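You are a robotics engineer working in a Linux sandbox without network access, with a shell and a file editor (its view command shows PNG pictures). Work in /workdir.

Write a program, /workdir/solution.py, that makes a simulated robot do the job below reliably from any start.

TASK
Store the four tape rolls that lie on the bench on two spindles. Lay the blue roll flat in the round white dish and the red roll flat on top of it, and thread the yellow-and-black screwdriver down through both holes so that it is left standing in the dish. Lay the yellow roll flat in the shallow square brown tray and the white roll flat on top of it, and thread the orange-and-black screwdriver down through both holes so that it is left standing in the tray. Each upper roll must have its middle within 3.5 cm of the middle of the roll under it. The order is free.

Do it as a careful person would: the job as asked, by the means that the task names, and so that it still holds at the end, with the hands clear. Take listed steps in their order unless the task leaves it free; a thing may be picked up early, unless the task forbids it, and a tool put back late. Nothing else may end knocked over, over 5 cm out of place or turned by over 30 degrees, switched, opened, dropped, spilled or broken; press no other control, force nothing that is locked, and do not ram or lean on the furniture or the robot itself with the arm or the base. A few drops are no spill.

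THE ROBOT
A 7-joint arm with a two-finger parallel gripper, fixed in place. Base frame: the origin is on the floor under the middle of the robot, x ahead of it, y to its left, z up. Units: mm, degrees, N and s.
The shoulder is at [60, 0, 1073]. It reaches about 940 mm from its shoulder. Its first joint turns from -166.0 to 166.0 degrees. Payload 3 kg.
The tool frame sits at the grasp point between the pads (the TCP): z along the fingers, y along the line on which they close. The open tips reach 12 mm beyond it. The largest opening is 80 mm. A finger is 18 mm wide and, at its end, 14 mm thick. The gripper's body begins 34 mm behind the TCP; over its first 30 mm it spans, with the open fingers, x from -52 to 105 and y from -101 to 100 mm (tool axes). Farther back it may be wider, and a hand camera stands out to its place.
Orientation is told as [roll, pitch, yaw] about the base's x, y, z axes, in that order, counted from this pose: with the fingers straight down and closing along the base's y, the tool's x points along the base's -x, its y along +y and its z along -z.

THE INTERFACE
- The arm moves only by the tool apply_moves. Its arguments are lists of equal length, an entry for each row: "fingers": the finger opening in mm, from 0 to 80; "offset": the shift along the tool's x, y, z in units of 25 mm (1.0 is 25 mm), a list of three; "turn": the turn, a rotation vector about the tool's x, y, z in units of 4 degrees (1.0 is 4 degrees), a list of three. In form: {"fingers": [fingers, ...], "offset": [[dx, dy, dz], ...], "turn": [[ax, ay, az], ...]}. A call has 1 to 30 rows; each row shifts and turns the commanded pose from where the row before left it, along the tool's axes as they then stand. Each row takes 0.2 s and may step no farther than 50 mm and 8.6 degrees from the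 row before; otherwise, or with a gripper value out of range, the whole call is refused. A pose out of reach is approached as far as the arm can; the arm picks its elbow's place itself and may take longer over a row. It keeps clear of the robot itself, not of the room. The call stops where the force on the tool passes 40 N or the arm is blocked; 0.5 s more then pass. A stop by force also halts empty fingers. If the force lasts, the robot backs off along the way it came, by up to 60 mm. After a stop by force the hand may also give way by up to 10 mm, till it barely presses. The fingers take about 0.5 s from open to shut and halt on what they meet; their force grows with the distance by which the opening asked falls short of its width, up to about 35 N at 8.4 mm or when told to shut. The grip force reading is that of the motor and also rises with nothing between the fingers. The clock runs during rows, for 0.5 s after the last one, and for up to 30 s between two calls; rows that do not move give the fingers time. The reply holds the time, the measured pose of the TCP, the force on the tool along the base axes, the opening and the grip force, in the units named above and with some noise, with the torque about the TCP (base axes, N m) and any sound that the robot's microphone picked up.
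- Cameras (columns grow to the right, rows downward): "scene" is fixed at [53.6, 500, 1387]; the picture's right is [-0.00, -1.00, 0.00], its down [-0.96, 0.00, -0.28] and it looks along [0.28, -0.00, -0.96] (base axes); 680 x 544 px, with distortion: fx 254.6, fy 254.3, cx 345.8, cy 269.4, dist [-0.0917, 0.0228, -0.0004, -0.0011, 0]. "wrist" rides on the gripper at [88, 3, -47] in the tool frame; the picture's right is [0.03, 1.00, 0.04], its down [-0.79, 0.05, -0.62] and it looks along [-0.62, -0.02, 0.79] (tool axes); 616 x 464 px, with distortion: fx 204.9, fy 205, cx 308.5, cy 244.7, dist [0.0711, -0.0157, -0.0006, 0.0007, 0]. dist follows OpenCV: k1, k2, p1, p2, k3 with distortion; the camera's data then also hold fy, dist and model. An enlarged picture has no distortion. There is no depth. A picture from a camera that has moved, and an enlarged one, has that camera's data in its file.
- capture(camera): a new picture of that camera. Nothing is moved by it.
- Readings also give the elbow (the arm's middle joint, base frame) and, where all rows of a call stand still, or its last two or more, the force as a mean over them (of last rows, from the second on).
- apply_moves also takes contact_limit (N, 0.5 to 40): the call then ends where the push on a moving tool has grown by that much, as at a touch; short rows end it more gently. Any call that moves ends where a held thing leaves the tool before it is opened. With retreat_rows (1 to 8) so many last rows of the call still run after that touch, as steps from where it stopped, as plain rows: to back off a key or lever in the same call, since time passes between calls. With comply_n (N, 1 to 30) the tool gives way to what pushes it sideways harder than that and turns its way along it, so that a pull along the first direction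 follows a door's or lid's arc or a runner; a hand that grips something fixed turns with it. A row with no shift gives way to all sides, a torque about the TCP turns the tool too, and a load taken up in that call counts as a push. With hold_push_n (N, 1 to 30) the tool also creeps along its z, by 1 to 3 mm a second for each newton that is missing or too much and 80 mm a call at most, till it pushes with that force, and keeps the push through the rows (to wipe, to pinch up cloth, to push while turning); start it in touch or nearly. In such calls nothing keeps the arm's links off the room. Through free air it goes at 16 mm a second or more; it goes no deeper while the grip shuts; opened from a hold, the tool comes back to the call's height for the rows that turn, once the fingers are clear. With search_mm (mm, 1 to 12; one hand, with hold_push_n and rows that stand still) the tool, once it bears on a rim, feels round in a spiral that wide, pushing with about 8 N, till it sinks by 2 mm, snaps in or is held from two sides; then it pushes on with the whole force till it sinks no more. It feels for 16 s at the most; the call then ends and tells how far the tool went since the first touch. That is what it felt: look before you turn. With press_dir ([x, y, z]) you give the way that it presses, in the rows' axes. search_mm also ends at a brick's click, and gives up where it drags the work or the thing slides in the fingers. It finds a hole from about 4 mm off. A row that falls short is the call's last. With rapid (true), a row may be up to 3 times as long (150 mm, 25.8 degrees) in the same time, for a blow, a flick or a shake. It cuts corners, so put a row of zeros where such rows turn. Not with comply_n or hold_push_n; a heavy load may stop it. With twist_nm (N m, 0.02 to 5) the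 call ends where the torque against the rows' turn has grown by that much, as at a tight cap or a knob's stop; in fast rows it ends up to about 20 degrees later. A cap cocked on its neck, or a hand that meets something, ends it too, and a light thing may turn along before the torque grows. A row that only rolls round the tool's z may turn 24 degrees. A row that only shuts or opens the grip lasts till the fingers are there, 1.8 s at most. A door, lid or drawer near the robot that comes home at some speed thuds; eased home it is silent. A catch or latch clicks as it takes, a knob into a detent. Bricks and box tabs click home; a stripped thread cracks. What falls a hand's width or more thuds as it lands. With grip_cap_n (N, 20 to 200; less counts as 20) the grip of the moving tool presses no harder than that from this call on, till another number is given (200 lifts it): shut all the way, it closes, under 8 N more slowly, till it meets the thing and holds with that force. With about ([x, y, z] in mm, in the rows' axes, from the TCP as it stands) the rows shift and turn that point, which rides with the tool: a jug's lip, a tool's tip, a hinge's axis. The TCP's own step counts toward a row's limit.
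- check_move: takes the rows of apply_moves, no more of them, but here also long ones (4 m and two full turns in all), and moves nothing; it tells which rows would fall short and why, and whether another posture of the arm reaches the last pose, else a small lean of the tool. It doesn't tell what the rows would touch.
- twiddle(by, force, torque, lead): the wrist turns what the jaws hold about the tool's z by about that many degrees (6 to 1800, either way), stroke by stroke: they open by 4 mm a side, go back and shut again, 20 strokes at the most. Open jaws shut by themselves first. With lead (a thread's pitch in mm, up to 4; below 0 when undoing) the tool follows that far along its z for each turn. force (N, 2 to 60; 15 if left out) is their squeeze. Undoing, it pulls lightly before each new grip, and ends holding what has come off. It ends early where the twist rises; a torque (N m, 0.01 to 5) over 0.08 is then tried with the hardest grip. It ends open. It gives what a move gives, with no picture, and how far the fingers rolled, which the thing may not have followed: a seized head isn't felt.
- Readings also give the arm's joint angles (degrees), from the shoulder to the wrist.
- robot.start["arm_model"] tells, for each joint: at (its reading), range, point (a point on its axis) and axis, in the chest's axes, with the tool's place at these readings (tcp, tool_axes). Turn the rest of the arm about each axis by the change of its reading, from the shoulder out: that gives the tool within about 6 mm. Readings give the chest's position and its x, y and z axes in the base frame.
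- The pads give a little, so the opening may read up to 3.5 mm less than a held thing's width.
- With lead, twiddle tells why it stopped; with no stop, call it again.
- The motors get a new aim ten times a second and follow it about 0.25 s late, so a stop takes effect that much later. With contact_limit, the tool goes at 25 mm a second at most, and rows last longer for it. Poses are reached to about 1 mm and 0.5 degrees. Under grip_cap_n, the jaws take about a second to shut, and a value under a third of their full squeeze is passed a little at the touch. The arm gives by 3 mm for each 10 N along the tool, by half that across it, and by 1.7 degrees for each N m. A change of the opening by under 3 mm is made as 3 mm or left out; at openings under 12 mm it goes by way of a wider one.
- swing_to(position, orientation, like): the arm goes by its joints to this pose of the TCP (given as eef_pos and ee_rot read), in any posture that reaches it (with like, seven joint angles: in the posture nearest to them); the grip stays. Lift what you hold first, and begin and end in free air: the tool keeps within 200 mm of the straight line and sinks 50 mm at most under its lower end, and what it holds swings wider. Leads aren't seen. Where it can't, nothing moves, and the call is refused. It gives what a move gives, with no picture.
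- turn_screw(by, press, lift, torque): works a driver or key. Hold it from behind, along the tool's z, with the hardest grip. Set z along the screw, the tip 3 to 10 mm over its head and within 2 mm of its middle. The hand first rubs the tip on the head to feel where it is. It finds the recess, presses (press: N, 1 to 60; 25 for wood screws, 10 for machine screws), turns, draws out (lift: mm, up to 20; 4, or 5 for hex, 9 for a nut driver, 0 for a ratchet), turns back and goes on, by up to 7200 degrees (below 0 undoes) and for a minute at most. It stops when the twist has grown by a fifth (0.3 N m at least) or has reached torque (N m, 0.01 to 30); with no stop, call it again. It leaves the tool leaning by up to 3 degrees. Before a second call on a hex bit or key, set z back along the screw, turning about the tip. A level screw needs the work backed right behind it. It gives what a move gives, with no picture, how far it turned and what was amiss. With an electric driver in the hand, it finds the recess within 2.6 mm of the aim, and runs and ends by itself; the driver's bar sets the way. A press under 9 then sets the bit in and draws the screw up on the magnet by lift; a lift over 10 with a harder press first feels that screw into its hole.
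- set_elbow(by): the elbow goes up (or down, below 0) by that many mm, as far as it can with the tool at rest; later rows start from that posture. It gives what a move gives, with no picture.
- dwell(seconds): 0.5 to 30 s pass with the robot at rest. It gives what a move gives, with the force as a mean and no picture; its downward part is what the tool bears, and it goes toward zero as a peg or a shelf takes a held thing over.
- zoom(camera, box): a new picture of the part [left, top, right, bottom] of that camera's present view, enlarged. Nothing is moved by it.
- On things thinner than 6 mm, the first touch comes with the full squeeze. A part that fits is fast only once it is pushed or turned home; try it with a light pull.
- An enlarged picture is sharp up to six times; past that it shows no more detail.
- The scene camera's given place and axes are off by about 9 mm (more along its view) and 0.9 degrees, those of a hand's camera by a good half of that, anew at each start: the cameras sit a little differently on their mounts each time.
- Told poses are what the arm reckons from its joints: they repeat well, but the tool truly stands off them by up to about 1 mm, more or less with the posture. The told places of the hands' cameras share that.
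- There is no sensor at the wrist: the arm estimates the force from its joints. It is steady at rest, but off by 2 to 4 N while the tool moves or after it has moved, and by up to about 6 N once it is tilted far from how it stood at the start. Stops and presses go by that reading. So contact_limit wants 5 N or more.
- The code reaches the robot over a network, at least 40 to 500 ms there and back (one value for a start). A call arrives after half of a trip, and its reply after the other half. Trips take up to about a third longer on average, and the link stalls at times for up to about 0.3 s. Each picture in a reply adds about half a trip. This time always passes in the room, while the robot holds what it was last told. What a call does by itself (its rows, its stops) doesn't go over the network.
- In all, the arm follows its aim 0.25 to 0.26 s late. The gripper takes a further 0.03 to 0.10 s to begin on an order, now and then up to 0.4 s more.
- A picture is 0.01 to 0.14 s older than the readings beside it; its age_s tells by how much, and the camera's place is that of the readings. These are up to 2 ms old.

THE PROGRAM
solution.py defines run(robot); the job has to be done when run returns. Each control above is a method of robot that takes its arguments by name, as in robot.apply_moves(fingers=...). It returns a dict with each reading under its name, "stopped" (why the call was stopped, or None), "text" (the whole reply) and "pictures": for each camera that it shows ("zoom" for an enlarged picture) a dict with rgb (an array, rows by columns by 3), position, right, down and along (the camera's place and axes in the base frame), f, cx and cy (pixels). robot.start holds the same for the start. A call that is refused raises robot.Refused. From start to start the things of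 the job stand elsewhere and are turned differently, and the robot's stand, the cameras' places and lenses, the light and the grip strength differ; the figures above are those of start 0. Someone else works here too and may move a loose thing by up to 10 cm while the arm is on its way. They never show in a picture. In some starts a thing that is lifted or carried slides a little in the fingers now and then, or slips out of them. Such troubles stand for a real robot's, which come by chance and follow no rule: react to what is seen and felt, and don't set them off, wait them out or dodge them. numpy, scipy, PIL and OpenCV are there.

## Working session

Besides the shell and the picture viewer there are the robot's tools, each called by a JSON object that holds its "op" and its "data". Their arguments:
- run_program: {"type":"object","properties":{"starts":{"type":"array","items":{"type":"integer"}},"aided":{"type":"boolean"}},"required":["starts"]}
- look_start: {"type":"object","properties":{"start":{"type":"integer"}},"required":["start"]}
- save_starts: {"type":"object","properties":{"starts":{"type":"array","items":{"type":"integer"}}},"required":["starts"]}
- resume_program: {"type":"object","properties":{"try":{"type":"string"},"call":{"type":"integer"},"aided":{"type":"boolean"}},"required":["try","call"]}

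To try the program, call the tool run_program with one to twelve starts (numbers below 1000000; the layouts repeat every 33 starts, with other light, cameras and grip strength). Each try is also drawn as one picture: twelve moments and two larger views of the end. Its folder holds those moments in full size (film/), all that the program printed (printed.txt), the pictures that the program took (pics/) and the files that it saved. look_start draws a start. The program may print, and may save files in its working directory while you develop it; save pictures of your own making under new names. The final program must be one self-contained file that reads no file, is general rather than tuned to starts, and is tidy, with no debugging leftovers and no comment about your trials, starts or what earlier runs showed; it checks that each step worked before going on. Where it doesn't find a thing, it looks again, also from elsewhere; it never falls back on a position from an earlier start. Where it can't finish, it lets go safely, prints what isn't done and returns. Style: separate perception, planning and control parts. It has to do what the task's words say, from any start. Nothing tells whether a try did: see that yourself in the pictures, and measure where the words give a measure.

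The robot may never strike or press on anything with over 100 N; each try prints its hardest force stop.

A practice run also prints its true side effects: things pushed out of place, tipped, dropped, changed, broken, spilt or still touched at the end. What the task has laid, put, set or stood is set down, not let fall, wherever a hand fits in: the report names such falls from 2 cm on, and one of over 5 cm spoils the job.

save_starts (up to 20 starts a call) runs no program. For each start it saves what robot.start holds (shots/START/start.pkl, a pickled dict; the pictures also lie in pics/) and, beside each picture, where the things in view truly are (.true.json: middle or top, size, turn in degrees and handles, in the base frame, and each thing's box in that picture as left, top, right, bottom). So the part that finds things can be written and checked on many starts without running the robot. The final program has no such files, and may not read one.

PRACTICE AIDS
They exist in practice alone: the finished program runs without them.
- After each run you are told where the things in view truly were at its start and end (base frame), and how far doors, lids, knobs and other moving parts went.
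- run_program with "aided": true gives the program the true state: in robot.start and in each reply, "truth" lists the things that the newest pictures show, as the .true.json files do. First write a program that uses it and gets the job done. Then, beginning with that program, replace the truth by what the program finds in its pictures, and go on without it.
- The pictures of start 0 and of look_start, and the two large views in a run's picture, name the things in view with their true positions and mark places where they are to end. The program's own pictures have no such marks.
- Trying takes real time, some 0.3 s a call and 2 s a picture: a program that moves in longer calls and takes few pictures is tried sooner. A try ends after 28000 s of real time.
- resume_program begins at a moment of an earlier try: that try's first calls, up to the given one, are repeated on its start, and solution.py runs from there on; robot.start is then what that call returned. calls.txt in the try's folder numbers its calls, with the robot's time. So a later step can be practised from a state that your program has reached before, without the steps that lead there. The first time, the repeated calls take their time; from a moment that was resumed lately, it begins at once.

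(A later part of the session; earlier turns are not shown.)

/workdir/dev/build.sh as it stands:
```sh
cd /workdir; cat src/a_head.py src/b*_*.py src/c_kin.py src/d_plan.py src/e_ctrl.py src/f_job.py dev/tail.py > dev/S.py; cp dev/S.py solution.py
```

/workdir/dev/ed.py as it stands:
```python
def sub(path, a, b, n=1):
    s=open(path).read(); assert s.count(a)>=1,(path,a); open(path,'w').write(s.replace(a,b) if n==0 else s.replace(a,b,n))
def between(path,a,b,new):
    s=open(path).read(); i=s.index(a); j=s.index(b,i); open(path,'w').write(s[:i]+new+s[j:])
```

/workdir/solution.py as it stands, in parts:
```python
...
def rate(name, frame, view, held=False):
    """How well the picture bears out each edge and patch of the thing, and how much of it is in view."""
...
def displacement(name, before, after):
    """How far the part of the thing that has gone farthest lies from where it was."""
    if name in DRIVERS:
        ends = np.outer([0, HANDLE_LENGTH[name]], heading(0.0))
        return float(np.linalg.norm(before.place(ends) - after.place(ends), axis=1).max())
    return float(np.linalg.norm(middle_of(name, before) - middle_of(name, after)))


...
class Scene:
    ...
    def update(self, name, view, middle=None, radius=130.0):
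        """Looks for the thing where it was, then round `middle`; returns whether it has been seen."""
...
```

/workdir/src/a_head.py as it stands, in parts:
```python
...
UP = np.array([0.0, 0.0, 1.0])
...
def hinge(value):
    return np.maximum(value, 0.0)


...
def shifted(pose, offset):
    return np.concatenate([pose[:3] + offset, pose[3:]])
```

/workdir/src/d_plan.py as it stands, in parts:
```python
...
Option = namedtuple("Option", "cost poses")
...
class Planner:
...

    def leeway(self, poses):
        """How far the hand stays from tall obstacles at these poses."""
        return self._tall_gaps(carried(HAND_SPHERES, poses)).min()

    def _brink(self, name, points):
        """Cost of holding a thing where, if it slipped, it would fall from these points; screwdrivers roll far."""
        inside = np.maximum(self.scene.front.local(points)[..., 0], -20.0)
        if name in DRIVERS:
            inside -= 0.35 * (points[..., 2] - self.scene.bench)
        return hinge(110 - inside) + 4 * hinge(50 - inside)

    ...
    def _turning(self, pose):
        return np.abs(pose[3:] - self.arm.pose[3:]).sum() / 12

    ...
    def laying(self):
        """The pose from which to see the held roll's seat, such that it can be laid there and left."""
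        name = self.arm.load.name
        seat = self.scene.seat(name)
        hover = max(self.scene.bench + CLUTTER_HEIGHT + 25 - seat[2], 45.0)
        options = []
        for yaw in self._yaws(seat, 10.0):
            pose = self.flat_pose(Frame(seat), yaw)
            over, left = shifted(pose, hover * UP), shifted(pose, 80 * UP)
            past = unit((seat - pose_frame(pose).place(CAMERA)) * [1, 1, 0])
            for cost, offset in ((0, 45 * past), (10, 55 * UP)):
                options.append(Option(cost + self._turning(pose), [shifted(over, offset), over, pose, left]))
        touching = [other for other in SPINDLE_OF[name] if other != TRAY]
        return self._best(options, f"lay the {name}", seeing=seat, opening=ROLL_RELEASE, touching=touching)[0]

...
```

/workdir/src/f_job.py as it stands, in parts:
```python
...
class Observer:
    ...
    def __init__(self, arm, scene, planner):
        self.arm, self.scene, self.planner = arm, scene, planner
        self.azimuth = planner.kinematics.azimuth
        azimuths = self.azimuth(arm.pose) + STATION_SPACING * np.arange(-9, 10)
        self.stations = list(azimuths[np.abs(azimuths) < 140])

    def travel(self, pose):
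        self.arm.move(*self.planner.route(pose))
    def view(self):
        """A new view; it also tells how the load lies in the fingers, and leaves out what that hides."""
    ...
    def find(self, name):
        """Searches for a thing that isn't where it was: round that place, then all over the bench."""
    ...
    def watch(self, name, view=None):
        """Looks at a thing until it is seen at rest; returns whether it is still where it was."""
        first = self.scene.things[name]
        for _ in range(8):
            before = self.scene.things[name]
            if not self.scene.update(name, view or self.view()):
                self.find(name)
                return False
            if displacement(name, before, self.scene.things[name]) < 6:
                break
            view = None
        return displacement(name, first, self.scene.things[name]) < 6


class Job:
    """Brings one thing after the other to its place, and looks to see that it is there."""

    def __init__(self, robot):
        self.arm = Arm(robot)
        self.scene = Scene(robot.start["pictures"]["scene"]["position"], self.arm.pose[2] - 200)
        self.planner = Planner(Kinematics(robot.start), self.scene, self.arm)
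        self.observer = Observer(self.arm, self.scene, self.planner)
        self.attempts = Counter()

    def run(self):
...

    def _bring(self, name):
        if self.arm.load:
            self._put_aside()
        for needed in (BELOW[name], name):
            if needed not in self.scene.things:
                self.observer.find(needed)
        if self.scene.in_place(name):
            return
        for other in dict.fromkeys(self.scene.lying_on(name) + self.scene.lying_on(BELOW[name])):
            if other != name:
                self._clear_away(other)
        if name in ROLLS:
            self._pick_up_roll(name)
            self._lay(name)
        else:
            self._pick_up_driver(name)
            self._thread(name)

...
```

```bash
cd /workdir && cat src/b1_view.py src/b2_shapes.py src/b3_search.py; cat dev/ed.py dev/sm.py
```

```text
# ======================================================================================
# Perception
# ======================================================================================

# A picture of the hand camera, and the corners of each convex body that the hand held before it.
Shot = namedtuple("Shot", "picture screens")


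class View:
    """A shot made ready for measuring; `mount` corrects the told place of its camera."""

    def __init__(self, shot, mount):
        picture = shot.picture
        axes = np.column_stack([picture["right"], picture["down"], picture["along"]])
        self.told = Frame(picture["position"], Rotation.from_matrix(axes).as_matrix())
        self.camera = self.told @ mount
        self.focus = np.array([picture["f"], picture.get("fy", picture["f"])])
        self.centre = np.array([picture["cx"], picture["cy"]]) - 0.5
        self.distortion = np.array(picture.get("dist", np.zeros(5)), float)
        self.rgb = cv2.GaussianBlur(np.asarray(picture["rgb"], np.float32), (0, 0), 0.6)
        self.clear = np.pad(np.ones(np.subtract(self.rgb.shape[:2], 4), np.float32), 2)
        self.lowest = -np.inf
        self._hide(shot.screens)

    def _hide(self, screens):
        for corners in screens:
            pixels = np.clip(self.project(corners), -9999, 9999).astype(np.int32)
            cv2.fillConvexPoly(self.clear, cv2.convexHull(pixels), 0.0)

    def without(self, screens=(), lowest=-np.inf):
        """The same view, less what further screens hide and what lies under a height."""
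        view = copy(self)
        view.clear, view.lowest = self.clear.copy(), lowest
        view._hide(screens)
        return view

    def project(self, points):
        x, y, depth = np.moveaxis(self.camera.local(points), -1, 0)
        x, y = x / np.maximum(depth, 1.0), y / np.maximum(depth, 1.0)
        k1, k2, p1, p2, k3 = self.distortion
        square = np.minimum(x * x + y * y, 4.0)
        factor = 1 + square * (k1 + square * (k2 + square * k3)) + np.clip(2 * (p1 * y + p2 * x), -0.1, 0.1)
        return np.stack([x * factor + p2 * square, y * factor + p1 * square], -1) * self.focus + self.centre

    def colours(self, points):
        """The colours in the direction of points [..., 3], and which of them are in clear view."""
        shape = points.shape[:-1]
        pixels = np.clip(self.project(points), -9, 9999).reshape(len(points), -1, 2).astype(np.float32)
        rgb = cv2.remap(self.rgb, pixels, None, cv2.INTER_LINEAR, borderMode=cv2.BORDER_REPLICATE)
        clear = cv2.remap(self.clear, pixels, None, cv2.INTER_LINEAR) > 0.99
        return rgb.reshape(*shape, 3), clear.reshape(shape) & (points[..., 2] > self.lowest)


def level_grid(frame, x_range, y_range, step):
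    """Points [rows, columns, 3] in the frame's xy plane; x runs along the columns."""
    x, y = np.meshgrid(np.arange(*x_range, step), np.arange(*y_range, step))
    return frame.place(np.dstack([x, y, np.zeros_like(x)]))


# ---- depth from a moving camera ----

def fine_detail(view, grid):
    """The view's detail on a grid, free of exposure and soft shadows; a fourth channel tells what is in view."""
    rgb, clear = view.colours(grid)
    fine, coarse = (cv2.GaussianBlur(np.log(rgb + 18.0), (0, 0), sigma) for sigma in (0.7, 2.0))
    return np.dstack([fine - coarse, cv2.erode(clear.astype(np.float32), np.ones((7, 7)))])


def local_energy(detail):
    return cv2.GaussianBlur(cv2.transform(detail * detail, np.float32([[1, 1, 1, 0]])), (0, 0), 2.0)


def stereo_points(views):
    """Points on edges and texture, from views that differ from the first by a level shift."""
    camera, depth, step = views[0].camera, 400.0, 2.0
    plane = Frame(camera.origin - depth * UP, turn(bearing(camera.axes[:, 2]) * UP))
    grid = level_grid(plane, (-80, 900), (-660, 660), step)
    reference, *others = (fine_detail(view, grid) for view in views)
    energy = local_energy(reference)
    baselines = [((view.camera.origin - camera.origin) @ plane.axes)[:2] / step for view in views[1:]]
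    pace = 0.6 / np.linalg.norm(baselines[0])
    scales = np.arange(0.6, 2.7, pace)                      # the plane's depth over a point's
    costs = np.zeros((len(scales), *energy.shape), np.float32)
    for (cost, scale), (other, baseline) in product(zip(costs, scales), zip(others, baselines)):
        moved = cv2.warpAffine(other, np.column_stack([np.eye(2), (scale - 1) * baseline]), energy.shape[::-1])
        mismatch = local_energy(moved - reference) / (energy + local_energy(moved) + 1e-6)
        cost += np.where(moved[..., 3] > 0.99, mismatch, 0.4) / len(others)
    best = costs[1:-1].argmin(0).astype(np.int16) + 1
    before, least, after = (np.take_along_axis(costs, best[None] + k, 0)[0] for k in (-1, 0, 1))
    costs[np.abs(np.arange(len(costs), dtype=np.int16)[:, None, None] - best) <= 5] = np.inf
    sure = ((reference[..., 3] > 0.99) & (least < np.minimum(before, after)) & (least < 0.3)
            & (costs.min(0) > 1.3 * least + 0.05))
    sure = cv2.filterSpeckles(np.where(sure, best, -9).astype(np.int16), -9, 40, 1)[0] > 0
    scale = scales[best[sure]] + pace * (before - after)[sure] / (before + after - 2 * least)[sure] / 2
    return camera.origin + (grid[sure] - camera.origin) / scale[:, None]


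def commonest_height(points):
    heights = np.sort(points[:, 2])
    ends = np.searchsorted(heights, heights + 12.0)
    first = np.argmax(ends - np.arange(len(heights)))
    return float(np.median(heights[first:ends[first]]))


def thinned(points, cell, least):
    """The middles of the cells that hold at least that many points."""
    cells, counts = np.unique(np.floor(points / cell), axis=0, return_counts=True)
    return (cells[counts >= least] + 0.5) * cell


def obstacle_points(points):
    """The points thinned out, less stray ones, and with the gaps between neighbours bridged."""
    points = thinned(points, 10.0, 6)
    points = points[cKDTree(points).query_ball_point(points, 45.0, return_length=True) >= 7]
    pairs = cKDTree(points).query_pairs(140.0, output_type="ndarray")
    return np.vstack([points, thinned(points[pairs].mean(1), 10.0, 4)])


# ---- what the things look like ----

PAINTS = {  # hue, its tolerance, range of saturation, range of brightness against the surroundings
    "blue": (222, 25, (0.35, 1.0), (0.0, 9.0)),
    "red": (0, 14, (0.50, 1.0), (0.0, 9.0)),
    "yellow": (51, 15, (0.36, 1.0), (0.5, 9.0)),
    "orange": (19, 11, (0.45, 1.0), (0.5, 9.0)),
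    "brown": (29, 11, (0.45, 1.0), (0.0, 9.0)),
    "card": (25, 25, (0.35, 1.0), (0.0, 1.0)),
    "white": (0, 180, (0.0, 0.33), (1.0, 9.0)),
    "black": (0, 180, (0.0, 0.50), (0.0, 0.6)),
}

# Points on a thing's edges, the directions across and along them, the number of the edge that each
# belongs to, its patches (pairs of a paint and some points that have it), and whether it is dark,
# so that the picture grows lighter across each edge.
Looks = namedtuple("Looks", "edges across along numbers patches dark")


def paint_match(paint, rgb, surroundings):
    """From 0 to 1: how well each colour passes for that paint."""
    hsv = cv2.cvtColor(rgb.reshape(1, -1, 3), cv2.COLOR_RGB2HSV).reshape(rgb.shape)
    hue, tolerance, saturations, brightnesses = PAINTS[paint]
    brightness = hsv[..., 2] / (surroundings + 1.0)
    misses = (hinge(np.abs(wrap(hsv[..., 0] - hue)) - tolerance) / 8,
              np.abs(hsv[..., 1] - np.clip(hsv[..., 1], *saturations)) / 0.14,
              np.abs(brightness - np.clip(brightness, *brightnesses)) / 0.25)
    return hinge(1 - sum(misses))


def circle(radius, height, count=60):
    angles = np.arange(count) * 360.0 / count
    return radius * heading(angles) + height * UP, heading(angles), heading(angles + 90)


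def straight(points, across, along):
    return points, np.broadcast_to(across, points.shape), np.broadcast_to(along, points.shape)


def joined(edges):
    return [np.vstack(parts) for parts in zip(*edges)]


def part_of(edge, chosen):
    return [part[chosen] for part in edge]


def roll_looks(paint, eye, held):
    core, rim, foot = circle(CORE_RADIUS, ROLL_HEIGHT), circle(ROLL_RADIUS, ROLL_HEIGHT), circle(ROLL_RADIUS, 0)
    near = rim[1] @ eye > ROLL_RADIUS
    wall = circle(ROLL_RADIUS, ROLL_HEIGHT - 14)[0][rim[1] @ eye > ROLL_RADIUS + eye[2] / 8]
    if held:
        return [part_of(core, core[1] @ eye > 0), part_of(foot, near), part_of(rim, rim[1] @ eye > -15)], []
    if eye[2] < ROLL_HEIGHT + 0.25 * np.hypot(*eye[:2]) and near.any():     # from the side, only its outline shows
        graze = np.degrees(np.arccos(ROLL_RADIUS / np.hypot(*eye[:2])))
        return [straight(ROLL_RADIUS * out + np.outer(np.linspace(8, ROLL_HEIGHT - 4, 14), UP), out, UP)
                for out in heading(bearing(eye) + np.array([-graze, graze]))] + [part_of(foot, near)], []
    face = circle((ROLL_RADIUS + CORE_RADIUS) / 2, ROLL_HEIGHT, 30)[0]
    bore = circle(BORE_RADIUS, ROLL_HEIGHT - 14, 30)[0]
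    return ([core, part_of(rim, ~near)],
            [(paint, face if paint == "white" else np.vstack([face, wall])), ("card", bore[np.argsort(bore @ eye)[:10]])])


def dish_looks(paint):
    return ([circle(DISH_RADIUS, DISH_HEIGHT, 90)],
            [(paint, np.vstack([circle(radius, DISH_HEIGHT, 10)[0] for radius in (14, 30, 47)]))])


def tray_looks(paint, eye):
    edges = []
    for across, along in zip(*circle(1, 0, 4)[1:]):
        foot = (across + np.linspace(-0.93, 0.93, 20)[:, None] * along) * [*TRAY_HALF, 0]
        rim = foot + TRAY_HEIGHT * UP
        if (eye - foot[0]) @ across > 0:
            edges.append(joined([straight(foot, across, along), straight(rim[::3], -across, along)]))
        else:
            edges.append(straight(rim - TRAY_WALL * across, across, along))
    return edges, [(paint, level_grid(Frame(TRAY_HEIGHT * UP), (-66, 67), (-55, 56), 22).reshape(-1, 3))]


def driver_looks(paint, eye, handle, length):
    axis, front = heading(0.0), unit(eye * [0, 1, 1])
    side = np.cross(axis, front)

    def skin(shares, angles):
        shares, angles = (a.reshape(-1, 1) for a in np.meshgrid(shares, np.radians(angles)))
        radii = np.interp(shares, *zip(*HANDLE_PROFILE))
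        return shares * handle * axis + radii * (np.cos(angles) * front + np.sin(angles) * side)

    edges = []
    for sign, border, (share, radius) in zip((-1, 1), BLACK_BAND, CAPS):
        ray = unit(share * handle * axis - eye)
        ahead = sign * unit(axis - ray[0] * ray)
        ball = Frame(share * handle * axis, np.column_stack([ahead, side, ray]))
        points, across, along = part_of(circle(radius, 0, 24), np.arange(-6, 7))
        edges += [(ball.place(points), -across @ ball.axes.T, along @ ball.axes.T),
                  straight(skin(border, np.linspace(-35, 35, 8)), ahead, side)]
    shaft = np.linspace(handle + 12, length - 8, 10)[:, None] * axis
    shaft = shaft[(np.linalg.norm(np.cross(ball.origin - eye, unit(shaft - eye)), axis=1) > radius + 2) | (ray[0] < 0)]
    graze = np.degrees(np.arccos(HANDLE_RADIUS / max(eye @ front, HANDLE_RADIUS)))
    edges += [straight(points, sign * side, axis) for sign in (-1, 1)
              for points in (skin(np.linspace(0.2, 0.72, 12), sign * graze), shaft + 2.5 * sign * side)]
    return [joined(edges)], [(paint, skin(0.09, (-50, -30, 30, 50))),
                             ("black", skin(np.linspace(0.26, 0.66, 6), (-40, 0, 40))),
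                             (paint, skin((0.83, 0.9), (-40, -15, 15, 40)))]


def looks(name, eye, held=False):
    """The look of a thing from `eye`, all in the thing's own frame."""
    paint = name.split()[0]
    if name in DRIVERS:
        edges, patches = driver_looks(paint, eye, HANDLE_LENGTH[name], DRIVER_LENGTH[name])
    elif name in ROLLS:
        edges, patches = roll_looks(paint, eye, held)
    else:
        edges, patches = dish_looks(paint) if name == DISH else tray_looks(paint, eye)
    numbers = np.repeat(np.arange(len(edges)), [len(edge[0]) for edge in edges])
    return Looks(*joined(edges), numbers, patches, name == TRAY)


# ---- fitting a thing to a picture ----

# Ways in which a thing may move: 0 to 2 are shifts along x, y and z, 3 to 5 turns about them.
SLIDE, SLIDE_AND_SPIN, SHIFT, BETWEEN_PADS, ANY_MOTION = (0, 1), (0, 1, 5), (0, 1, 2), (0, 1, 2, 4, 5), range(6)

Sighting = namedtuple("Sighting", "score frame seen")


def contrast(change, only_lighter=False):
    return np.linalg.norm(hinge(change) if only_lighter else change, axis=-1)


def trace_edges(look, frame, view, reach):
    """For each edge point: how far off the picture has its edge, how clear that is, and if it is in view."""
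    offsets = np.linspace(-reach, reach, 33)
    lines = look.edges[:, None] + offsets[:, None] * look.across[:, None]
    rgb, clear = view.colours(frame.place([lines + aside * look.along[:, None] for aside in (-2.0, 0.0, 2.0)]))
    across = contrast(np.gradient(rgb.mean(0), offsets, axis=1), look.dark)
    along = contrast(rgb[2] - rgb[0]) / 4.0
    across, along = (cv2.GaussianBlur(slopes, (7, 1), 1.3) for slopes in (across, along))
    first, last = (view.project(frame.place(lines[:, end])) for end in (0, -1))
    pixel = 2 * reach / (np.linalg.norm(last - first, axis=1) + 1.0)
    sharpness = (across - 2 * along) * (np.clip(pixel, 0.8, 2.0) / (rgb[1].max((1, 2)) + 30))[:, None]
    crest = (across[:, 1:-1] >= across[:, :-2]) & (across[:, 1:-1] > across[:, 2:])
    peaks, offsets = hinge(sharpness[:, 1:-1]) * crest, offsets[1:-1]
    best = (peaks * np.exp(-(offsets / reach) ** 2)).argmax(1)
    seen = clear[1, :, 10:-10].all(1)
    return offsets[best], seen * np.clip((peaks[np.arange(len(best)), best] - 0.015) / 0.06, 0, 1), seen


def fit(name, frame, view, freedom, tool=None):
    """Moves the frame, in the ways that `freedom` allows, until the thing's edges lie on the picture's.

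    The ways are along and about the base's axes, or the tool's if that holds the thing.
    """
    eye, lever = view.camera.origin, 50.0
    ways = np.kron(np.eye(2), tool.axes if tool else np.eye(3))[:, freedom]
    for reach in (12.0 if name in DRIVERS else 9.0, 8.0, 6.0, 5.0, 3.5, 3.5)[2 if tool else 0:]:
        look = looks(name, frame.local(eye), bool(tool))
        offsets, strength, _ = trace_edges(look, frame, view, reach)
        points = frame.place(look.edges)
        found = frame.place(look.edges + offsets[:, None] * look.across)
        normals = unit(np.cross(found - eye, look.along @ frame.axes.T))
        misses = ((found - points) * normals).sum(1)
        pivot = points.mean(0)
        effects = np.hstack([normals, np.cross(points - pivot, normals) / lever]) @ ways
        weights = strength
        for spread in (reach / 2, reach / 4, reach / 6, reach / 6):
            weighted = effects.T * weights
            change = np.linalg.solve(weighted @ effects + 0.02 * np.eye(len(freedom)), weighted @ misses)
            weights = strength / (1 + ((misses - effects @ change) / spread) ** 2)
        motion = ways @ np.clip(change, -12, 12)
        spin = turn(np.degrees(motion[3:] / lever))
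        frame = Frame(pivot + motion[:3] + spin @ (frame.origin - pivot), spin @ frame.axes)
    return frame


def rate(name, frame, view, held=False):
    """How well the picture bears out each edge and patch of the thing, and how much of it is in view."""
    look = looks(name, frame.local(view.camera.origin), held)
    offsets, clearness, seen = trace_edges(look, frame, view, 6.0)
    borne_out = np.bincount(look.numbers, clearness / (1 + (offsets / 2.2) ** 4))
    edge_scores = (borne_out + 0.5) / (np.bincount(look.numbers, seen) + 1.5)
    around = level_grid(Frame(frame.place(look.edges.mean(0))), (-100, 101), (-100, 101), 20)
    surroundings = np.median(view.colours(around)[0].max(2))
    paint_scores = []
    for paint, points in look.patches:
        rgb, clear = view.colours(frame.place(points))
        paint_scores.append((paint_match(paint, rgb, surroundings) @ clear + 0.1) / (clear.sum() + 0.15))
    rate.last = gmean(edge_scores), paint_scores, surroundings  #DEV
    telling = 1.0 if look.patches or held else 0.3      # a bare outline confirms a thing, but does not find one
    return Sighting(gmean(edge_scores) * np.prod(paint_scores) ** 0.7, frame, telling * seen.mean())


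# ---- searching a picture ----

def edge_layers(rgb, only_lighter):
    """How clear an edge each pixel has, for sixteen directions across it."""
    brightness = cv2.dilate(rgb.max(2), None)[..., None] + 30
    slope_x, slope_y = (cv2.Sobel(rgb, -1, *order) / brightness for order in ((1, 0), (0, 1)))
    slopes = np.array([contrast(slope_x * x + slope_y * y, only_lighter)
                       for x, y, _ in np.float32(heading(np.arange(16) * 22.5))])
    return np.clip(1.5 * (slopes - 2 * np.maximum(np.roll(slopes, 4, 0), np.roll(slopes, -4, 0))), 0, 1)


def likely_places(name, view, middle, radius):
    """Where within `radius` of `middle`, and at its height, the thing may be lying flat."""
    step, margin = 2.5, 48
    look = looks(name, 1000 * UP)
    anchor = (look.edges.min(0) + look.edges.max(0)) / 2 * [1, 1, 0]
    span = (-radius - margin * step, radius + (margin + 0.5) * step)
    face = lying(name, 0 * UP).place(look.edges)[:, 2].mean() * UP
    grid = level_grid(Frame(middle + face), span, span, step)
    rgb, clear = view.colours(grid)
    edges = edge_layers(rgb, look.dark)
    if name == TRAY:        # its outline is the rim on the far sides and the foot on the near ones
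        edges = np.maximum(edges, edge_layers(view.colours(grid - face)[0], look.dark))
    patches = [patch for patch in look.patches if patch[0] != "card"]
    layers = dict(enumerate(edges))
    for paint in dict(patches):
        layers[paint] = paint_match(paint, rgb, cv2.blur(rgb.max(2), (81, 81)))
    layers = {key: cv2.GaussianBlur(np.where(clear, layer, 0.2).astype(np.float32), (0, 0), 0.7)
              for key, layer in layers.items()}
    size = len(grid) - 2 * margin

    def tally(points, keys, yaw):
        total = np.zeros((size, size), np.float32)
        for (x, y, _), key in zip(np.rint((points - anchor) @ turn(yaw * UP).T / step).astype(int) + margin, keys):
            total += layers[key][y:y + size, x:x + size]
        return total / len(points)

    best, best_yaw = np.zeros((2, size, size), np.float32)
    directions = np.array([bearing(across) for across in look.across])
    for yaw in range(0, 360 if name in DRIVERS else 180 if name == TRAY else 1, 6):
        score = tally(look.edges, np.rint((directions + yaw) / 22.5).astype(int) % 16, yaw)
        for paint, points in patches:
            score *= 0.15 + 0.85 * tally(points, [paint] * len(points), yaw)
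        best_yaw[score > best] = yaw
        best = np.maximum(best, score)
    peaks = np.argwhere((best == cv2.dilate(best, np.ones((7, 7)))) & (best > 0.06))
    places = []
    for peak in sorted(map(tuple, peaks), key=lambda peak: -best[peak])[:5]:
        yaw = best_yaw[peak]
        places.append(lying(name, grid[margin:, margin:][peak] - face - turn(yaw * UP) @ anchor, yaw))
    return places


def search(name, view, middle, radius):
    """Sightings of the thing lying flat near `middle`."""
    return [rate(name, fit(name, place, view, SLIDE_AND_SPIN), view)
            for place in likely_places(name, view, middle, radius)]


def leaning(name, tip, rim, toward):
    """The frame of a screwdriver that stands on `tip` and leans on one side of the bore round `rim`."""
    axis = rim + (BORE_RADIUS - SHAFT_RADIUS) * heading(toward) - tip
    if np.linalg.norm(axis) > DRIVER_LENGTH[name] - HANDLE_LENGTH[name]:
        axis -= (COLLAR_RADIUS - SHAFT_RADIUS) / unit(axis)[2] * heading(toward)
    axis = unit(axis)
    axes = turn(bearing(-axis) * UP) @ turn([0, np.degrees(np.arcsin(axis[2])), 0])
    return Frame(tip + DRIVER_LENGTH[name] * axis, axes)


def search_standing(name, view, floor, rim):
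    """The best sighting of a screwdriver that stands in a bore."""
    view = view.without(lowest=rim[2] + 3)

    def sighting(stance):
        tip = np.append(stance[:2], 0) / max(np.hypot(*stance[:2]) / BORE_RADIUS, 1)
        return rate(name, leaning(name, floor + tip, rim, stance[2]), view)

    stances = [np.append(out * heading(toward + aside)[:2], toward) for toward in np.arange(0, 360, 15.0)
               for out, aside in ((0, 0), (14, 0), (-16, 0), (-33, 0), (-22, 55), (-22, -55))]
    stance = max(stances, key=lambda stance: sighting(stance).score)
    for pace in (7.0, 5.0, 3.0, 2.0):
        stance = max(stance + pace * np.array(list(product((-1, 0, 1), repeat=3))),
                     key=lambda stance: sighting(stance).score)
    best = rate(name, fit(name, sighting(stance).frame, view, SLIDE), view)
    # Less evidence will do here: nothing else rises out of a bore, and the rolls hide the shaft.
    return Sighting(best.score ** 0.6, best.frame, min(1.5 * best.seen, 1.0))


def sub(path, a, b, n=1):
    s=open(path).read(); assert s.count(a)>=1,(path,a); open(path,'w').write(s.replace(a,b) if n==0 else s.replace(a,b,n))
def between(path,a,b,new):
    s=open(path).read(); i=s.index(a); j=s.index(b,i); open(path,'w').write(s[:i]+new+s[j:])
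import sys,re,glob,pickle; sys.path.insert(0,'/workdir/dev')
import numpy as np,S
for run in sorted((r for a in sys.argv[1:] for r in glob.glob('/workdir/runs/'+a+'*')),key=lambda r:(r.split('/')[-1][:3],int(r.split('start')[1]))):
    T=open(run+'/dev.txt').read().split('\n'); end=[l for l in T if ' END ' in l][0]; d=eval(end[end.index('{'):end.index('}')+1])
    k=[i for i,l in enumerate(T) if ' calib ' in l]; k=k[0] if k else 0
    errs=[(np.abs(np.array(m.group(1).split(),float)).max(),l) for l in T[k:] if ' seen ' in l and (m:=re.search(r'err \[(.*?)\]',l))]
    costs=[(float(re.search(r'cost (\S+)',l).group(1)),l) for l in T if ' plan ' in l]
    o=run.split('/')[-1]+' calls '+end.split()[0]+' marks '+T[k].split()[2]+' dB'+end.split('err')[-1]
    if d: o+=' off %s tilt %s %s'%([round(S.level_distance(d[a][0],d[b][0])) for a,b in(('blue','dish'),('red','blue'),('yellow','tray'),('white','yellow'))],d['sy'][1],d['so'][1])
    print(o)
    ev=[l[:110] for l in T if re.search('SETBACK|SLIP|Trace|Error| width',l) or (' stopped ' in l and '_thread/feel' not in l)]
    no=[l.split()[0]+':'+S.KEY[' '.join(l.split()[2:4])] for l in T if 'NONE' in l]
    if no: ev.append('NONE '+' '.join(no[:14]))
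    big=['%s:%s=%.0f'%(l.split()[0],S.KEY[' '.join(l.split()[2:4])],e) for e,l in errs if e>5]
    if big: ev.append('ERR '+' '.join(big[:10]))
    big=['%s:%s=%.0f'%(l.split()[0],re.search('plan (.*) cost',l).group(1).replace('the ','').replace('screwdriver','sd'),c) for c,l in costs if c>300]
    if big: ev.append('COST '+', '.join(big[:8]))
    for l in ev[:12]: print('    ',l)
```

```bash
cd /workdir && cp -r src /tmp/src_023 && cat > /tmp/e.py <<'EOF'
from ed import *
sub('src/d_plan.py','''            for cost, offset in ((0, 45 * past), (10, 55 * UP)):
                options.append(Option(cost + self._turning(pose), [shifted(over, offset), over, pose, left]))
''','''            for higher in (0.0, 0.5, 1.0):      # the more the hand is pitched, the less it sees from straight above
                look = shifted(over, 45 * (1 - higher) * past + 55 * higher * UP)
                options.append(Option(higher * (10 + 4 * hinge(pose[5] - 8)) + self._turning(pose),
                                      [look, over, pose, left]))
''')
between('src/d_plan.py','    def leeway(self','    def _brink','')
sub('src/f_job.py','''        self.stations = list(azimuths[np.abs(azimuths) < 140])
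''','''        self.stations = list(azimuths[np.abs(azimuths) < 140])
        self.blind_spots = []       # poses from which a thing was not seen although it was there, with its name
''')
sub('src/f_job.py','''            if not self.scene.update(name, view or self.view()):
                self.find(name)
                return False
''','''            if not self.scene.update(name, view or self.view()):
                return self._is_only_hidden(name)
''')
sub('src/f_job.py','''        return displacement(name, first, self.scene.things[name]) < 6

''','''        return displacement(name, first, self.scene.things[name]) < 6

    def _is_only_hidden(self, name):
        """Whether this is a known blind spot for the thing; if not, the thing is searched for."""
        pose, expected = self.arm.pose, self.scene.things[name]
        if any(other == name and np.abs(pose - spot).max() < 12 for spot, other in self.blind_spots):
            return True
        self.find(name)
        if displacement(name, expected, self.scene.things[name]) < 6:
            self.blind_spots.append((pose, name))
        return False

''')
sub('src/f_job.py','''    def _bring(self, name):
        if self.arm.load:''','''    def _bring(self, name):
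        self.observer.blind_spots.clear()
        if self.arm.load:''')
EOF
dev/py /tmp/e.py && sh dev/build.sh && cat > dev/final.sh <<'EOF'
cd /workdir; cat src/a_head.py src/b*_*.py src/c_kin.py src/d_plan.py src/e_ctrl.py src/f_job.py | grep -v '#DEV' > solution.py; python -m py_compile solution.py; wc -l solution.py; grep -n 'note\b\|note_seen\|note_plan\|note_held\|traceback\|rate.last' solution.py; awk 'length>120{print FILENAME": "FNR" "length}' solution.py
EOF
python -c "import sys; sys.path.insert(0,'dev'); import S"
```

```text
(no output)
```

{"op": "run_program", "data": {"starts": [41,74,107,55,63,47,73,49], "aided": true}}

```text
start 41: the program ran to its end; ended at 360 s after 179 calls; force stops 0; side effects: none; picture: runs/024_start41/film.png
truly, at the start (base frame, mm): parcel tape roll middle [593.0, 248.0, 845.0], turned -67.0 degrees; trinket dish middle [660.0, 409.0, 833.0], turned 52.0 degrees; parcel tape roll middle [801.0, 113.0, 845.0], turned -84.0 degrees; flat screwdriver middle [241.0, 684.0, 837.0], turned -145.0 degrees; trinket dish top [660.0, 409.0, 829.0], turned 52.0 degrees; parcel tape roll middle [281.0, 574.0, 845.0], turned 132.0 degrees; brown tray top [455.0, 481.0, 825.0], turned 47.0 degrees; parcel tape roll middle [813.0, 387.0, 845.0], turned -113.0 degrees; cross screwdriver middle [110.0, 798.0, 837.0], turned 46.0 degrees
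truly, at the end (base frame, mm): parcel tape roll middle [658.0, 410.0, 869.0], turned 22.0 degrees; trinket dish middle [658.0, 410.0, 833.0], turned 52.0 degrees; parcel tape roll middle [658.0, 410.0, 917.0], turned -173.0 degrees; flat screwdriver middle [657.0, 388.0, 935.0], turned 108.0 degrees; parcel tape roll middle [454.0, 481.0, 849.0], turned 161.0 degrees; brown tray top [455.0, 481.0, 825.0], turned 47.0 degrees; parcel tape roll middle [456.0, 481.0, 897.0], turned -84.0 degrees; cross screwdriver middle [487.0, 483.0, 924.0], turned -174.0 degrees; order carton left flap middle [691.0, 547.0, 980.0], turned to 115.0 degrees (shut 0.0, open 170.0); tray middle [455.0, 481.0, 836.0], turned 47.0 degrees
truly, parts that move: order carton front flap turns from 0 (shut) to 170 (open) degrees: 156.5 at the start, 156.2 to 157.6 on the way, 157.6 at the end; order carton left flap turns from 0 (shut) to 170 (open) degrees: 114.9 at the start, 114.9 to 115 on the way, 115 at the end; order carton back flap turns from 0 (shut) to 170 (open) degrees: 113 at the start, 112.9 to 113 on the way, 112.9 at the end; postal scale tare button slides from 0 (shut) to 3 (open) mm: -0 at the start, -0 to -0 on the way, -0 at the end; postal scale power switch turns from -10 (shut) to 10 (open) degrees: -10 at the start, -10 to -10 on the way, -10 at the end; barcode scanner power switch turns from -10 (shut) to 10 (open) degrees: -10 at the start, -10 to -10 on the way, -10 at the end; order carton right flap turns from 0 (shut) to 170 (open) degrees: 118.8 at the start, 118.8 to 118.8 on the way, 118.8 at the end
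Both spindles are complete.

start 74: the program ran to its end; ended at 424 s after 191 calls; force stops 0; side effects: none; picture: runs/024_start74/film.png
truly, at the start (base frame, mm): parcel tape roll middle [593.0, 248.0, 836.0], turned -67.0 degrees; trinket dish middle [660.0, 409.0, 824.0], turned 52.0 degrees; parcel tape roll middle [801.0, 113.0, 836.0], turned -84.0 degrees; flat screwdriver middle [241.0, 684.0, 827.0], turned -145.0 degrees; trinket dish top [660.0, 409.0, 820.0], turned 52.0 degrees; parcel tape roll middle [281.0, 574.0, 836.0], turned 132.0 degrees; brown tray top [455.0, 481.0, 815.0], turned 47.0 degrees; parcel tape roll middle [813.0, 387.0, 836.0], turned -113.0 degrees; cross screwdriver middle [110.0, 798.0, 827.0], turned 46.0 degrees
truly, at the end (base frame, mm): parcel tape roll middle [659.0, 409.0, 860.0], turned 41.0 degrees; trinket dish middle [660.0, 409.0, 824.0], turned 52.0 degrees; parcel tape roll middle [659.0, 410.0, 908.0], turned 82.0 degrees; flat screwdriver middle [638.0, 410.0, 925.0], turned 32.0 degrees; parcel tape roll middle [456.0, 482.0, 840.0], turned 160.0 degrees; parcel tape roll middle [459.0, 482.0, 888.0], turned -139.0 degrees; cross screwdriver middle [489.0, 476.0, 917.0], turned 173.0 degrees; order carton front flap middle [793.0, 446.0, 969.0], turned to 130.9 degrees (shut 0.0, open 170.0)
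truly, parts that move: order carton left flap turns from 0 (shut) to 170 (open) degrees: 165.4 at the start, 165.4 to 165.4 on the way, 165.4 at the end; order carton front flap turns from 0 (shut) to 170 (open) degrees: 137.9 at the start, 130.9 to 137.9 on the way, 130.9 at the end; order carton back flap turns from 0 (shut) to 170 (open) degrees: 115.2 at the start, 115.2 to 115.2 on the way, 115.2 at the end; barcode scanner power switch turns from -10 (shut) to 10 (open) degrees: -10 at the start, -10 to -10 on the way, -10 at the end; order carton right flap turns from 0 (shut) to 170 (open) degrees: 124.5 at the start, 124.5 to 124.5 on the way, 124.5 at the end; postal scale tare button slides from 0 (shut) to 3 (open) mm: -0 at the start, -0 to -0 on the way, -0 at the end; postal scale power switch turns from -10 (shut) to 10 (open) degrees: -10 at the start, -10 to -10 on the way, -10 at the end
Setback: the yellow screwdriver has slipped out of the fingers.
Both spindles are complete.

start 107: the program ran to its end; ended at 405 s after 200 calls; force stops 0; side effects: none; picture: runs/024_start107/film.png
truly, at the start (base frame, mm): parcel tape roll middle [593.0, 248.0, 836.0], turned -67.0 degrees; trinket dish middle [660.0, 409.0, 824.0], turned 52.0 degrees; parcel tape roll middle [801.0, 113.0, 836.0], turned -84.0 degrees; flat screwdriver middle [241.0, 684.0, 827.0], turned -145.0 degrees; trinket dish top [660.0, 409.0, 820.0], turned 52.0 degrees; parcel tape roll middle [281.0, 574.0, 836.0], turned 132.0 degrees; brown tray top [455.0, 481.0, 815.0], turned 47.0 degrees; parcel tape roll middle [813.0, 387.0, 836.0], turned -113.0 degrees; cross screwdriver middle [110.0, 798.0, 827.0], turned 46.0 degrees
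truly, at the end (base frame, mm): parcel tape roll middle [660.0, 410.0, 860.0], turned 44.0 degrees; trinket dish middle [659.0, 409.0, 824.0], turned 52.0 degrees; parcel tape roll middle [659.0, 410.0, 908.0], turned -152.0 degrees; flat screwdriver middle [638.0, 407.0, 925.0], turned -7.0 degrees; parcel tape roll middle [457.0, 481.0, 840.0], turned 158.0 degrees; parcel tape roll middle [457.0, 481.0, 888.0], turned -88.0 degrees; cross screwdriver middle [487.0, 476.0, 917.0], turned 171.0 degrees; order carton left flap middle [648.0, 584.0, 954.0], turned to 151.4 degrees (shut 0.0, open 170.0); tray middle [455.0, 480.0, 827.0], turned 47.0 degrees; order carton front flap middle [793.0, 448.0, 970.0], turned to 127.8 degrees (shut 0.0, open 170.0)
truly, parts that move: order carton left flap turns from 0 (shut) to 170 (open) degrees: 151.4 at the start, 151.4 to 151.4 on the way, 151.4 at the end; order carton front flap turns from 0 (shut) to 170 (open) degrees: 127.8 at the start, 127.8 to 127.8 on the way, 127.8 at the end; order carton right flap turns from 0 (shut) to 170 (open) degrees: 113.8 at the start, 113.8 to 113.8 on the way, 113.8 at the end; order carton back flap turns from 0 (shut) to 170 (open) degrees: 149.2 at the start, 149.2 to 149.2 on the way, 149.2 at the end; postal scale tare button slides from 0 (shut) to 3 (open) mm: -0 at the start, -0 to -0 on the way, -0 at the end; postal scale power switch turns from -10 (shut) to 10 (open) degrees: -10 at the start, -10 to -10 on the way, -10 at the end; barcode scanner power switch turns from -10 (shut) to 10 (open) degrees: -10 at the start, -10 to -10 on the way, -10 at the end
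Setback: the blue roll has slipped out of the fingers.
Setback: the orange screwdriver has slipped out of the fingers.
Both spindles are complete.

start 55: the program ran to its end; ended at 390 s after 163 calls; force stops 0; side effects: none; picture: runs/024_start55/film.png
truly, at the start (base frame, mm): parcel tape roll middle [657.0, 324.0, 853.0], turned 144.0 degrees; trinket dish middle [602.0, 452.0, 841.0], turned -124.0 degrees; parcel tape roll middle [724.0, 186.0, 853.0], turned 8.0 degrees; flat screwdriver middle [233.0, 743.0, 844.0], turned -141.0 degrees; trinket dish top [602.0, 452.0, 837.0], turned -124.0 degrees; parcel tape roll middle [276.0, 598.0, 853.0], turned 79.0 degrees; brown tray top [442.0, 549.0, 832.0], turned 56.0 degrees; parcel tape roll middle [776.0, 407.0, 853.0], turned -117.0 degrees; cross screwdriver middle [89.0, 828.0, 844.0], turned 143.0 degrees; tray middle [442.0, 549.0, 844.0], turned 56.0 degrees
truly, at the end (base frame, mm): parcel tape roll middle [602.0, 453.0, 877.0], turned 99.0 degrees; trinket dish middle [602.0, 453.0, 841.0], turned -124.0 degrees; parcel tape roll middle [602.0, 454.0, 925.0], turned -113.0 degrees; flat screwdriver middle [628.0, 456.0, 942.0], turned -164.0 degrees; parcel tape roll middle [443.0, 550.0, 857.0], turned 93.0 degrees; brown tray top [442.0, 550.0, 832.0], turned 56.0 degrees; parcel tape roll middle [442.0, 551.0, 905.0], turned -147.0 degrees; cross screwdriver middle [473.0, 544.0, 932.0], turned 166.0 degrees; order carton front flap middle [746.0, 514.0, 988.0], turned to 125.5 degrees (shut 0.0, open 170.0); tray middle [442.0, 550.0, 844.0], turned 56.0 degrees
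truly, parts that move: order carton front flap turns from 0 (shut) to 170 (open) degrees: 125.5 at the start, 125.5 to 125.5 on the way, 125.5 at the end; order carton right flap turns from 0 (shut) to 170 (open) degrees: 164.3 at the start, 164.3 to 164.3 on the way, 164.3 at the end; order carton left flap turns from 0 (shut) to 170 (open) degrees: 165.9 at the start, 165.9 to 165.9 on the way, 165.9 at the end; postal scale tare button slides from 0 (shut) to 3 (open) mm: -0 at the start, -0 to -0 on the way, -0 at the end; postal scale power switch turns from -10 (shut) to 10 (open) degrees: -10 at the start, -10 to -10 on the way, -10 at the end; barcode scanner power switch turns from -10 (shut) to 10 (open) degrees: -10 at the start, -10 to -10 on the way, -10 at the end; order carton back flap turns from 0 (shut) to 170 (open) degrees: 135.2 at the start, 135.2 to 135.2 on the way, 135.2 at the end
Both spindles are complete.

start 63: the program ran to its end; ended at 346 s after 183 calls; force stops 0; side effects: none; picture: runs/024_start63/film.png
truly, at the start (base frame, mm): parcel tape roll middle [605.0, 266.0, 849.0], turned -39.0 degrees; trinket dish middle [670.0, 399.0, 837.0], turned 44.0 degrees; parcel tape roll middle [760.0, 151.0, 849.0], turned 100.0 degrees; flat screwdriver middle [372.0, 679.0, 841.0], turned -46.0 degrees; trinket dish top [670.0, 399.0, 833.0], turned 44.0 degrees; parcel tape roll middle [307.0, 563.0, 849.0], turned 122.0 degrees; brown tray top [456.0, 488.0, 829.0], turned -143.0 degrees; parcel tape roll middle [793.0, 347.0, 849.0], turned -150.0 degrees; cross screwdriver middle [204.0, 745.0, 841.0], turned -127.0 degrees
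truly, at the end (base frame, mm): parcel tape roll middle [669.0, 399.0, 873.0], turned 46.0 degrees; trinket dish middle [670.0, 399.0, 837.0], turned 44.0 degrees; parcel tape roll middle [670.0, 399.0, 921.0], turned 23.0 degrees; flat screwdriver middle [655.0, 409.0, 940.0], turned -47.0 degrees; parcel tape roll middle [457.0, 488.0, 853.0], turned 108.0 degrees; brown tray top [456.0, 488.0, 829.0], turned -143.0 degrees; parcel tape roll middle [457.0, 488.0, 901.0], turned 166.0 degrees; cross screwdriver middle [488.0, 482.0, 930.0], turned 171.0 degrees; order carton front flap middle [779.0, 467.0, 988.0], turned to 116.2 degrees (shut 0.0, open 170.0); tray middle [456.0, 488.0, 840.0], turned -143.0 degrees
truly, parts that move: order carton front flap turns from 0 (shut) to 170 (open) degrees: 116.2 at the start, 116.2 to 116.2 on the way, 116.2 at the end; postal scale tare button slides from 0 (shut) to 3 (open) mm: -0 at the start, -0 to -0 on the way, -0 at the end; barcode scanner power switch turns from -10 (shut) to 10 (open) degrees: -10 at the start, -10 to -10 on the way, -10 at the end; postal scale power switch turns from -10 (shut) to 10 (open) degrees: -10 at the start, -10 to -10 on the way, -10 at the end; order carton left flap turns from 0 (shut) to 170 (open) degrees: 139 at the start, 139 to 139 on the way, 139 at the end; order carton right flap turns from 0 (shut) to 170 (open) degrees: 125.7 at the start, 125.7 to 125.7 on the way, 125.7 at the end; order carton back flap turns from 0 (shut) to 170 (open) degrees: 145.2 at the start, 145.2 to 145.2 on the way, 145.2 at the end
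Setback: the yellow screwdriver has slid in the fingers.
Both spindles are complete.

start 47: the program ran to its end; ended at 382 s after 184 calls; force stops 0; side effects: none; picture: runs/024_start47/film.png
truly, at the start (base frame, mm): parcel tape roll middle [598.0, 282.0, 852.0], turned -135.0 degrees; trinket dish middle [559.0, 454.0, 840.0], turned 35.0 degrees; parcel tape roll middle [712.0, 210.0, 852.0], turned -45.0 degrees; flat screwdriver middle [179.0, 689.0, 844.0], turned -125.0 degrees; trinket dish top [559.0, 454.0, 836.0], turned 35.0 degrees; parcel tape roll middle [228.0, 588.0, 852.0], turned 139.0 degrees; brown tray top [402.0, 542.0, 832.0], turned -118.0 degrees; parcel tape roll middle [739.0, 399.0, 852.0], turned 79.0 degrees; cross screwdriver middle [14.0, 789.0, 844.0], turned -121.0 degrees; tray middle [402.0, 542.0, 843.0], turned -118.0 degrees; postal scale tare button middle [296.0, 849.0, 858.0], slid to -0.0 (shut 0.0, open 3.0); bike lamp box middle [394.0, 737.0, 851.0], turned -28.0 degrees
truly, at the end (base frame, mm): parcel tape roll middle [558.0, 453.0, 876.0], turned -70.0 degrees; trinket dish middle [559.0, 454.0, 840.0], turned 35.0 degrees; parcel tape roll middle [559.0, 453.0, 924.0], turned -19.0 degrees; flat screwdriver middle [577.0, 456.0, 943.0], turned -170.0 degrees; trinket dish top [559.0, 454.0, 836.0], turned 35.0 degrees; parcel tape roll middle [402.0, 542.0, 856.0], turned 61.0 degrees; brown tray top [402.0, 542.0, 832.0], turned -118.0 degrees; parcel tape roll middle [403.0, 542.0, 904.0], turned 43.0 degrees; cross screwdriver middle [426.0, 521.0, 933.0], turned 140.0 degrees; order carton front flap middle [689.0, 514.0, 962.0], turned to 168.8 degrees (shut 0.0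, open 170.0); tray middle [402.0, 542.0, 843.0], turned -118.0 degrees
truly, parts that move: postal scale tare button slides from 0 (shut) to 3 (open) mm: -0 at the start, -0 to -0 on the way, -0 at the end; order carton front flap turns from 0 (shut) to 170 (open) degrees: 168.8 at the start, 168.8 to 168.8 on the way, 168.8 at the end; order carton left flap turns from 0 (shut) to 170 (open) degrees: 146.7 at the start, 146.7 to 146.7 on the way, 146.7 at the end; order carton right flap turns from 0 (shut) to 170 (open) degrees: 146.1 at the start, 146.1 to 146.1 on the way, 146.1 at the end; barcode scanner power switch turns from -10 (shut) to 10 (open) degrees: -10 at the start, -10 to -10 on the way, -10 at the end; postal scale power switch turns from -10 (shut) to 10 (open) degrees: -10 at the start, -10 to -10 on the way, -10 at the end; order carton back flap turns from 0 (shut) to 170 (open) degrees: 136.4 at the start, 136.4 to 136.4 on the way, 136.4 at the end
Both spindles are complete.

start 73: the program ran to its end; ended at 351 s after 173 calls; force stops 0; side effects: none; picture: runs/024_start73/film.png
truly, at the start (base frame, mm): parcel tape roll middle [636.0, 263.0, 834.0], turned -147.0 degrees; trinket dish middle [671.0, 455.0, 822.0], turned 164.0 degrees; parcel tape roll middle [828.0, 143.0, 834.0], turned 117.0 degrees; flat screwdriver middle [255.0, 728.0, 826.0], turned -155.0 degrees; trinket dish top [671.0, 455.0, 818.0], turned 164.0 degrees; parcel tape roll middle [315.0, 627.0, 834.0], turned -129.0 degrees; brown tray top [479.0, 564.0, 814.0], turned -128.0 degrees; parcel tape roll middle [794.0, 393.0, 834.0], turned 63.0 degrees; cross screwdriver middle [140.0, 887.0, 826.0], turned 141.0 degrees
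truly, at the end (base frame, mm): parcel tape roll middle [670.0, 455.0, 858.0], turned -98.0 degrees; trinket dish middle [671.0, 455.0, 822.0], turned 164.0 degrees; parcel tape roll middle [672.0, 453.0, 906.0], turned -143.0 degrees; flat screwdriver middle [676.0, 435.0, 925.0], turned 116.0 degrees; parcel tape roll middle [479.0, 563.0, 838.0], turned -93.0 degrees; brown tray top [479.0, 564.0, 814.0], turned -128.0 degrees; parcel tape roll middle [482.0, 564.0, 886.0], turned 58.0 degrees; cross screwdriver middle [510.0, 553.0, 915.0], turned 162.0 degrees
truly, parts that move: order carton left flap turns from 0 (shut) to 170 (open) degrees: 115.4 at the start, 115.4 to 115.4 on the way, 115.4 at the end; order carton front flap turns from 0 (shut) to 170 (open) degrees: 112.4 at the start, 112.4 to 112.4 on the way, 112.4 at the end; order carton back flap turns from 0 (shut) to 170 (open) degrees: 161.1 at the start, 161.1 to 161.1 on the way, 161.1 at the end; barcode scanner power switch turns from -10 (shut) to 10 (open) degrees: -10 at the start, -10 to -10 on the way, -10 at the end; postal scale tare button slides from 0 (shut) to 3 (open) mm: -0 at the start, -0 to -0 on the way, -0 at the end; postal scale power switch turns from -10 (shut) to 10 (open) degrees: -10 at the start, -10 to -10 on the way, -10 at the end
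Both spindles are complete.

start 49: the program ran to its end; ended at 293 s after 159 calls; force stops 0; side effects: none; picture: runs/024_start49/film.png
truly, at the start (base frame, mm): parcel tape roll middle [583.0, 299.0, 843.0], turned -122.0 degrees; trinket dish middle [541.0, 474.0, 831.0], turned 48.0 degrees; parcel tape roll middle [756.0, 187.0, 843.0], turned -117.0 degrees; flat screwdriver middle [165.0, 692.0, 835.0], turned -126.0 degrees; trinket dish top [541.0, 474.0, 827.0], turned 48.0 degrees; parcel tape roll middle [214.0, 571.0, 843.0], turned -36.0 degrees; brown tray top [384.0, 538.0, 823.0], turned -128.0 degrees; parcel tape roll middle [693.0, 375.0, 843.0], turned -168.0 degrees; cross screwdriver middle [16.0, 746.0, 835.0], turned -174.0 degrees; tray middle [384.0, 538.0, 834.0], turned -128.0 degrees; order carton front flap middle [710.0, 492.0, 960.0], turned to 159.7 degrees (shut 0.0, open 170.0)
truly, at the end (base frame, mm): parcel tape roll middle [541.0, 474.0, 867.0], turned -2.0 degrees; trinket dish middle [541.0, 474.0, 831.0], turned 48.0 degrees; parcel tape roll middle [541.0, 474.0, 915.0], turned -13.0 degrees; flat screwdriver middle [532.0, 453.0, 932.0], turned 89.0 degrees; parcel tape roll middle [386.0, 540.0, 847.0], turned -33.0 degrees; brown tray top [384.0, 538.0, 823.0], turned -128.0 degrees; parcel tape roll middle [386.0, 541.0, 895.0], turned -167.0 degrees; cross screwdriver middle [413.0, 524.0, 924.0], turned 149.0 degrees; order carton front flap middle [714.0, 494.0, 961.0], turned to 157.4 degrees (shut 0.0, open 170.0); tray middle [384.0, 538.0, 834.0], turned -128.0 degrees; order carton left flap middle [623.0, 665.0, 978.0], turned to 117.6 degrees (shut 0.0, open 170.0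)
truly, parts that move: order carton front flap turns from 0 (shut) to 170 (open) degrees: 159.7 at the start, 157.4 to 159.7 on the way, 157.4 at the end; order carton left flap turns from 0 (shut) to 170 (open) degrees: 117.6 at the start, 117.6 to 117.6 on the way, 117.6 at the end; order carton right flap turns from 0 (shut) to 170 (open) degrees: 134.4 at the start, 134.4 to 134.4 on the way, 134.4 at the end; postal scale tare button slides from 0 (shut) to 3 (open) mm: -0 at the start, -0 to -0 on the way, -0 at the end; postal scale power switch turns from -10 (shut) to 10 (open) degrees: -10 at the start, -10 to -10 on the way, -10 at the end; barcode scanner power switch turns from -10 (shut) to 10 (open) degrees: -10 at the start, -10 to -10 on the way, -10 at the end; order carton back flap turns from 0 (shut) to 170 (open) degrees: 112.6 at the start, 112.6 to 112.6 on the way, 112.6 at the end
Both spindles are complete.
```

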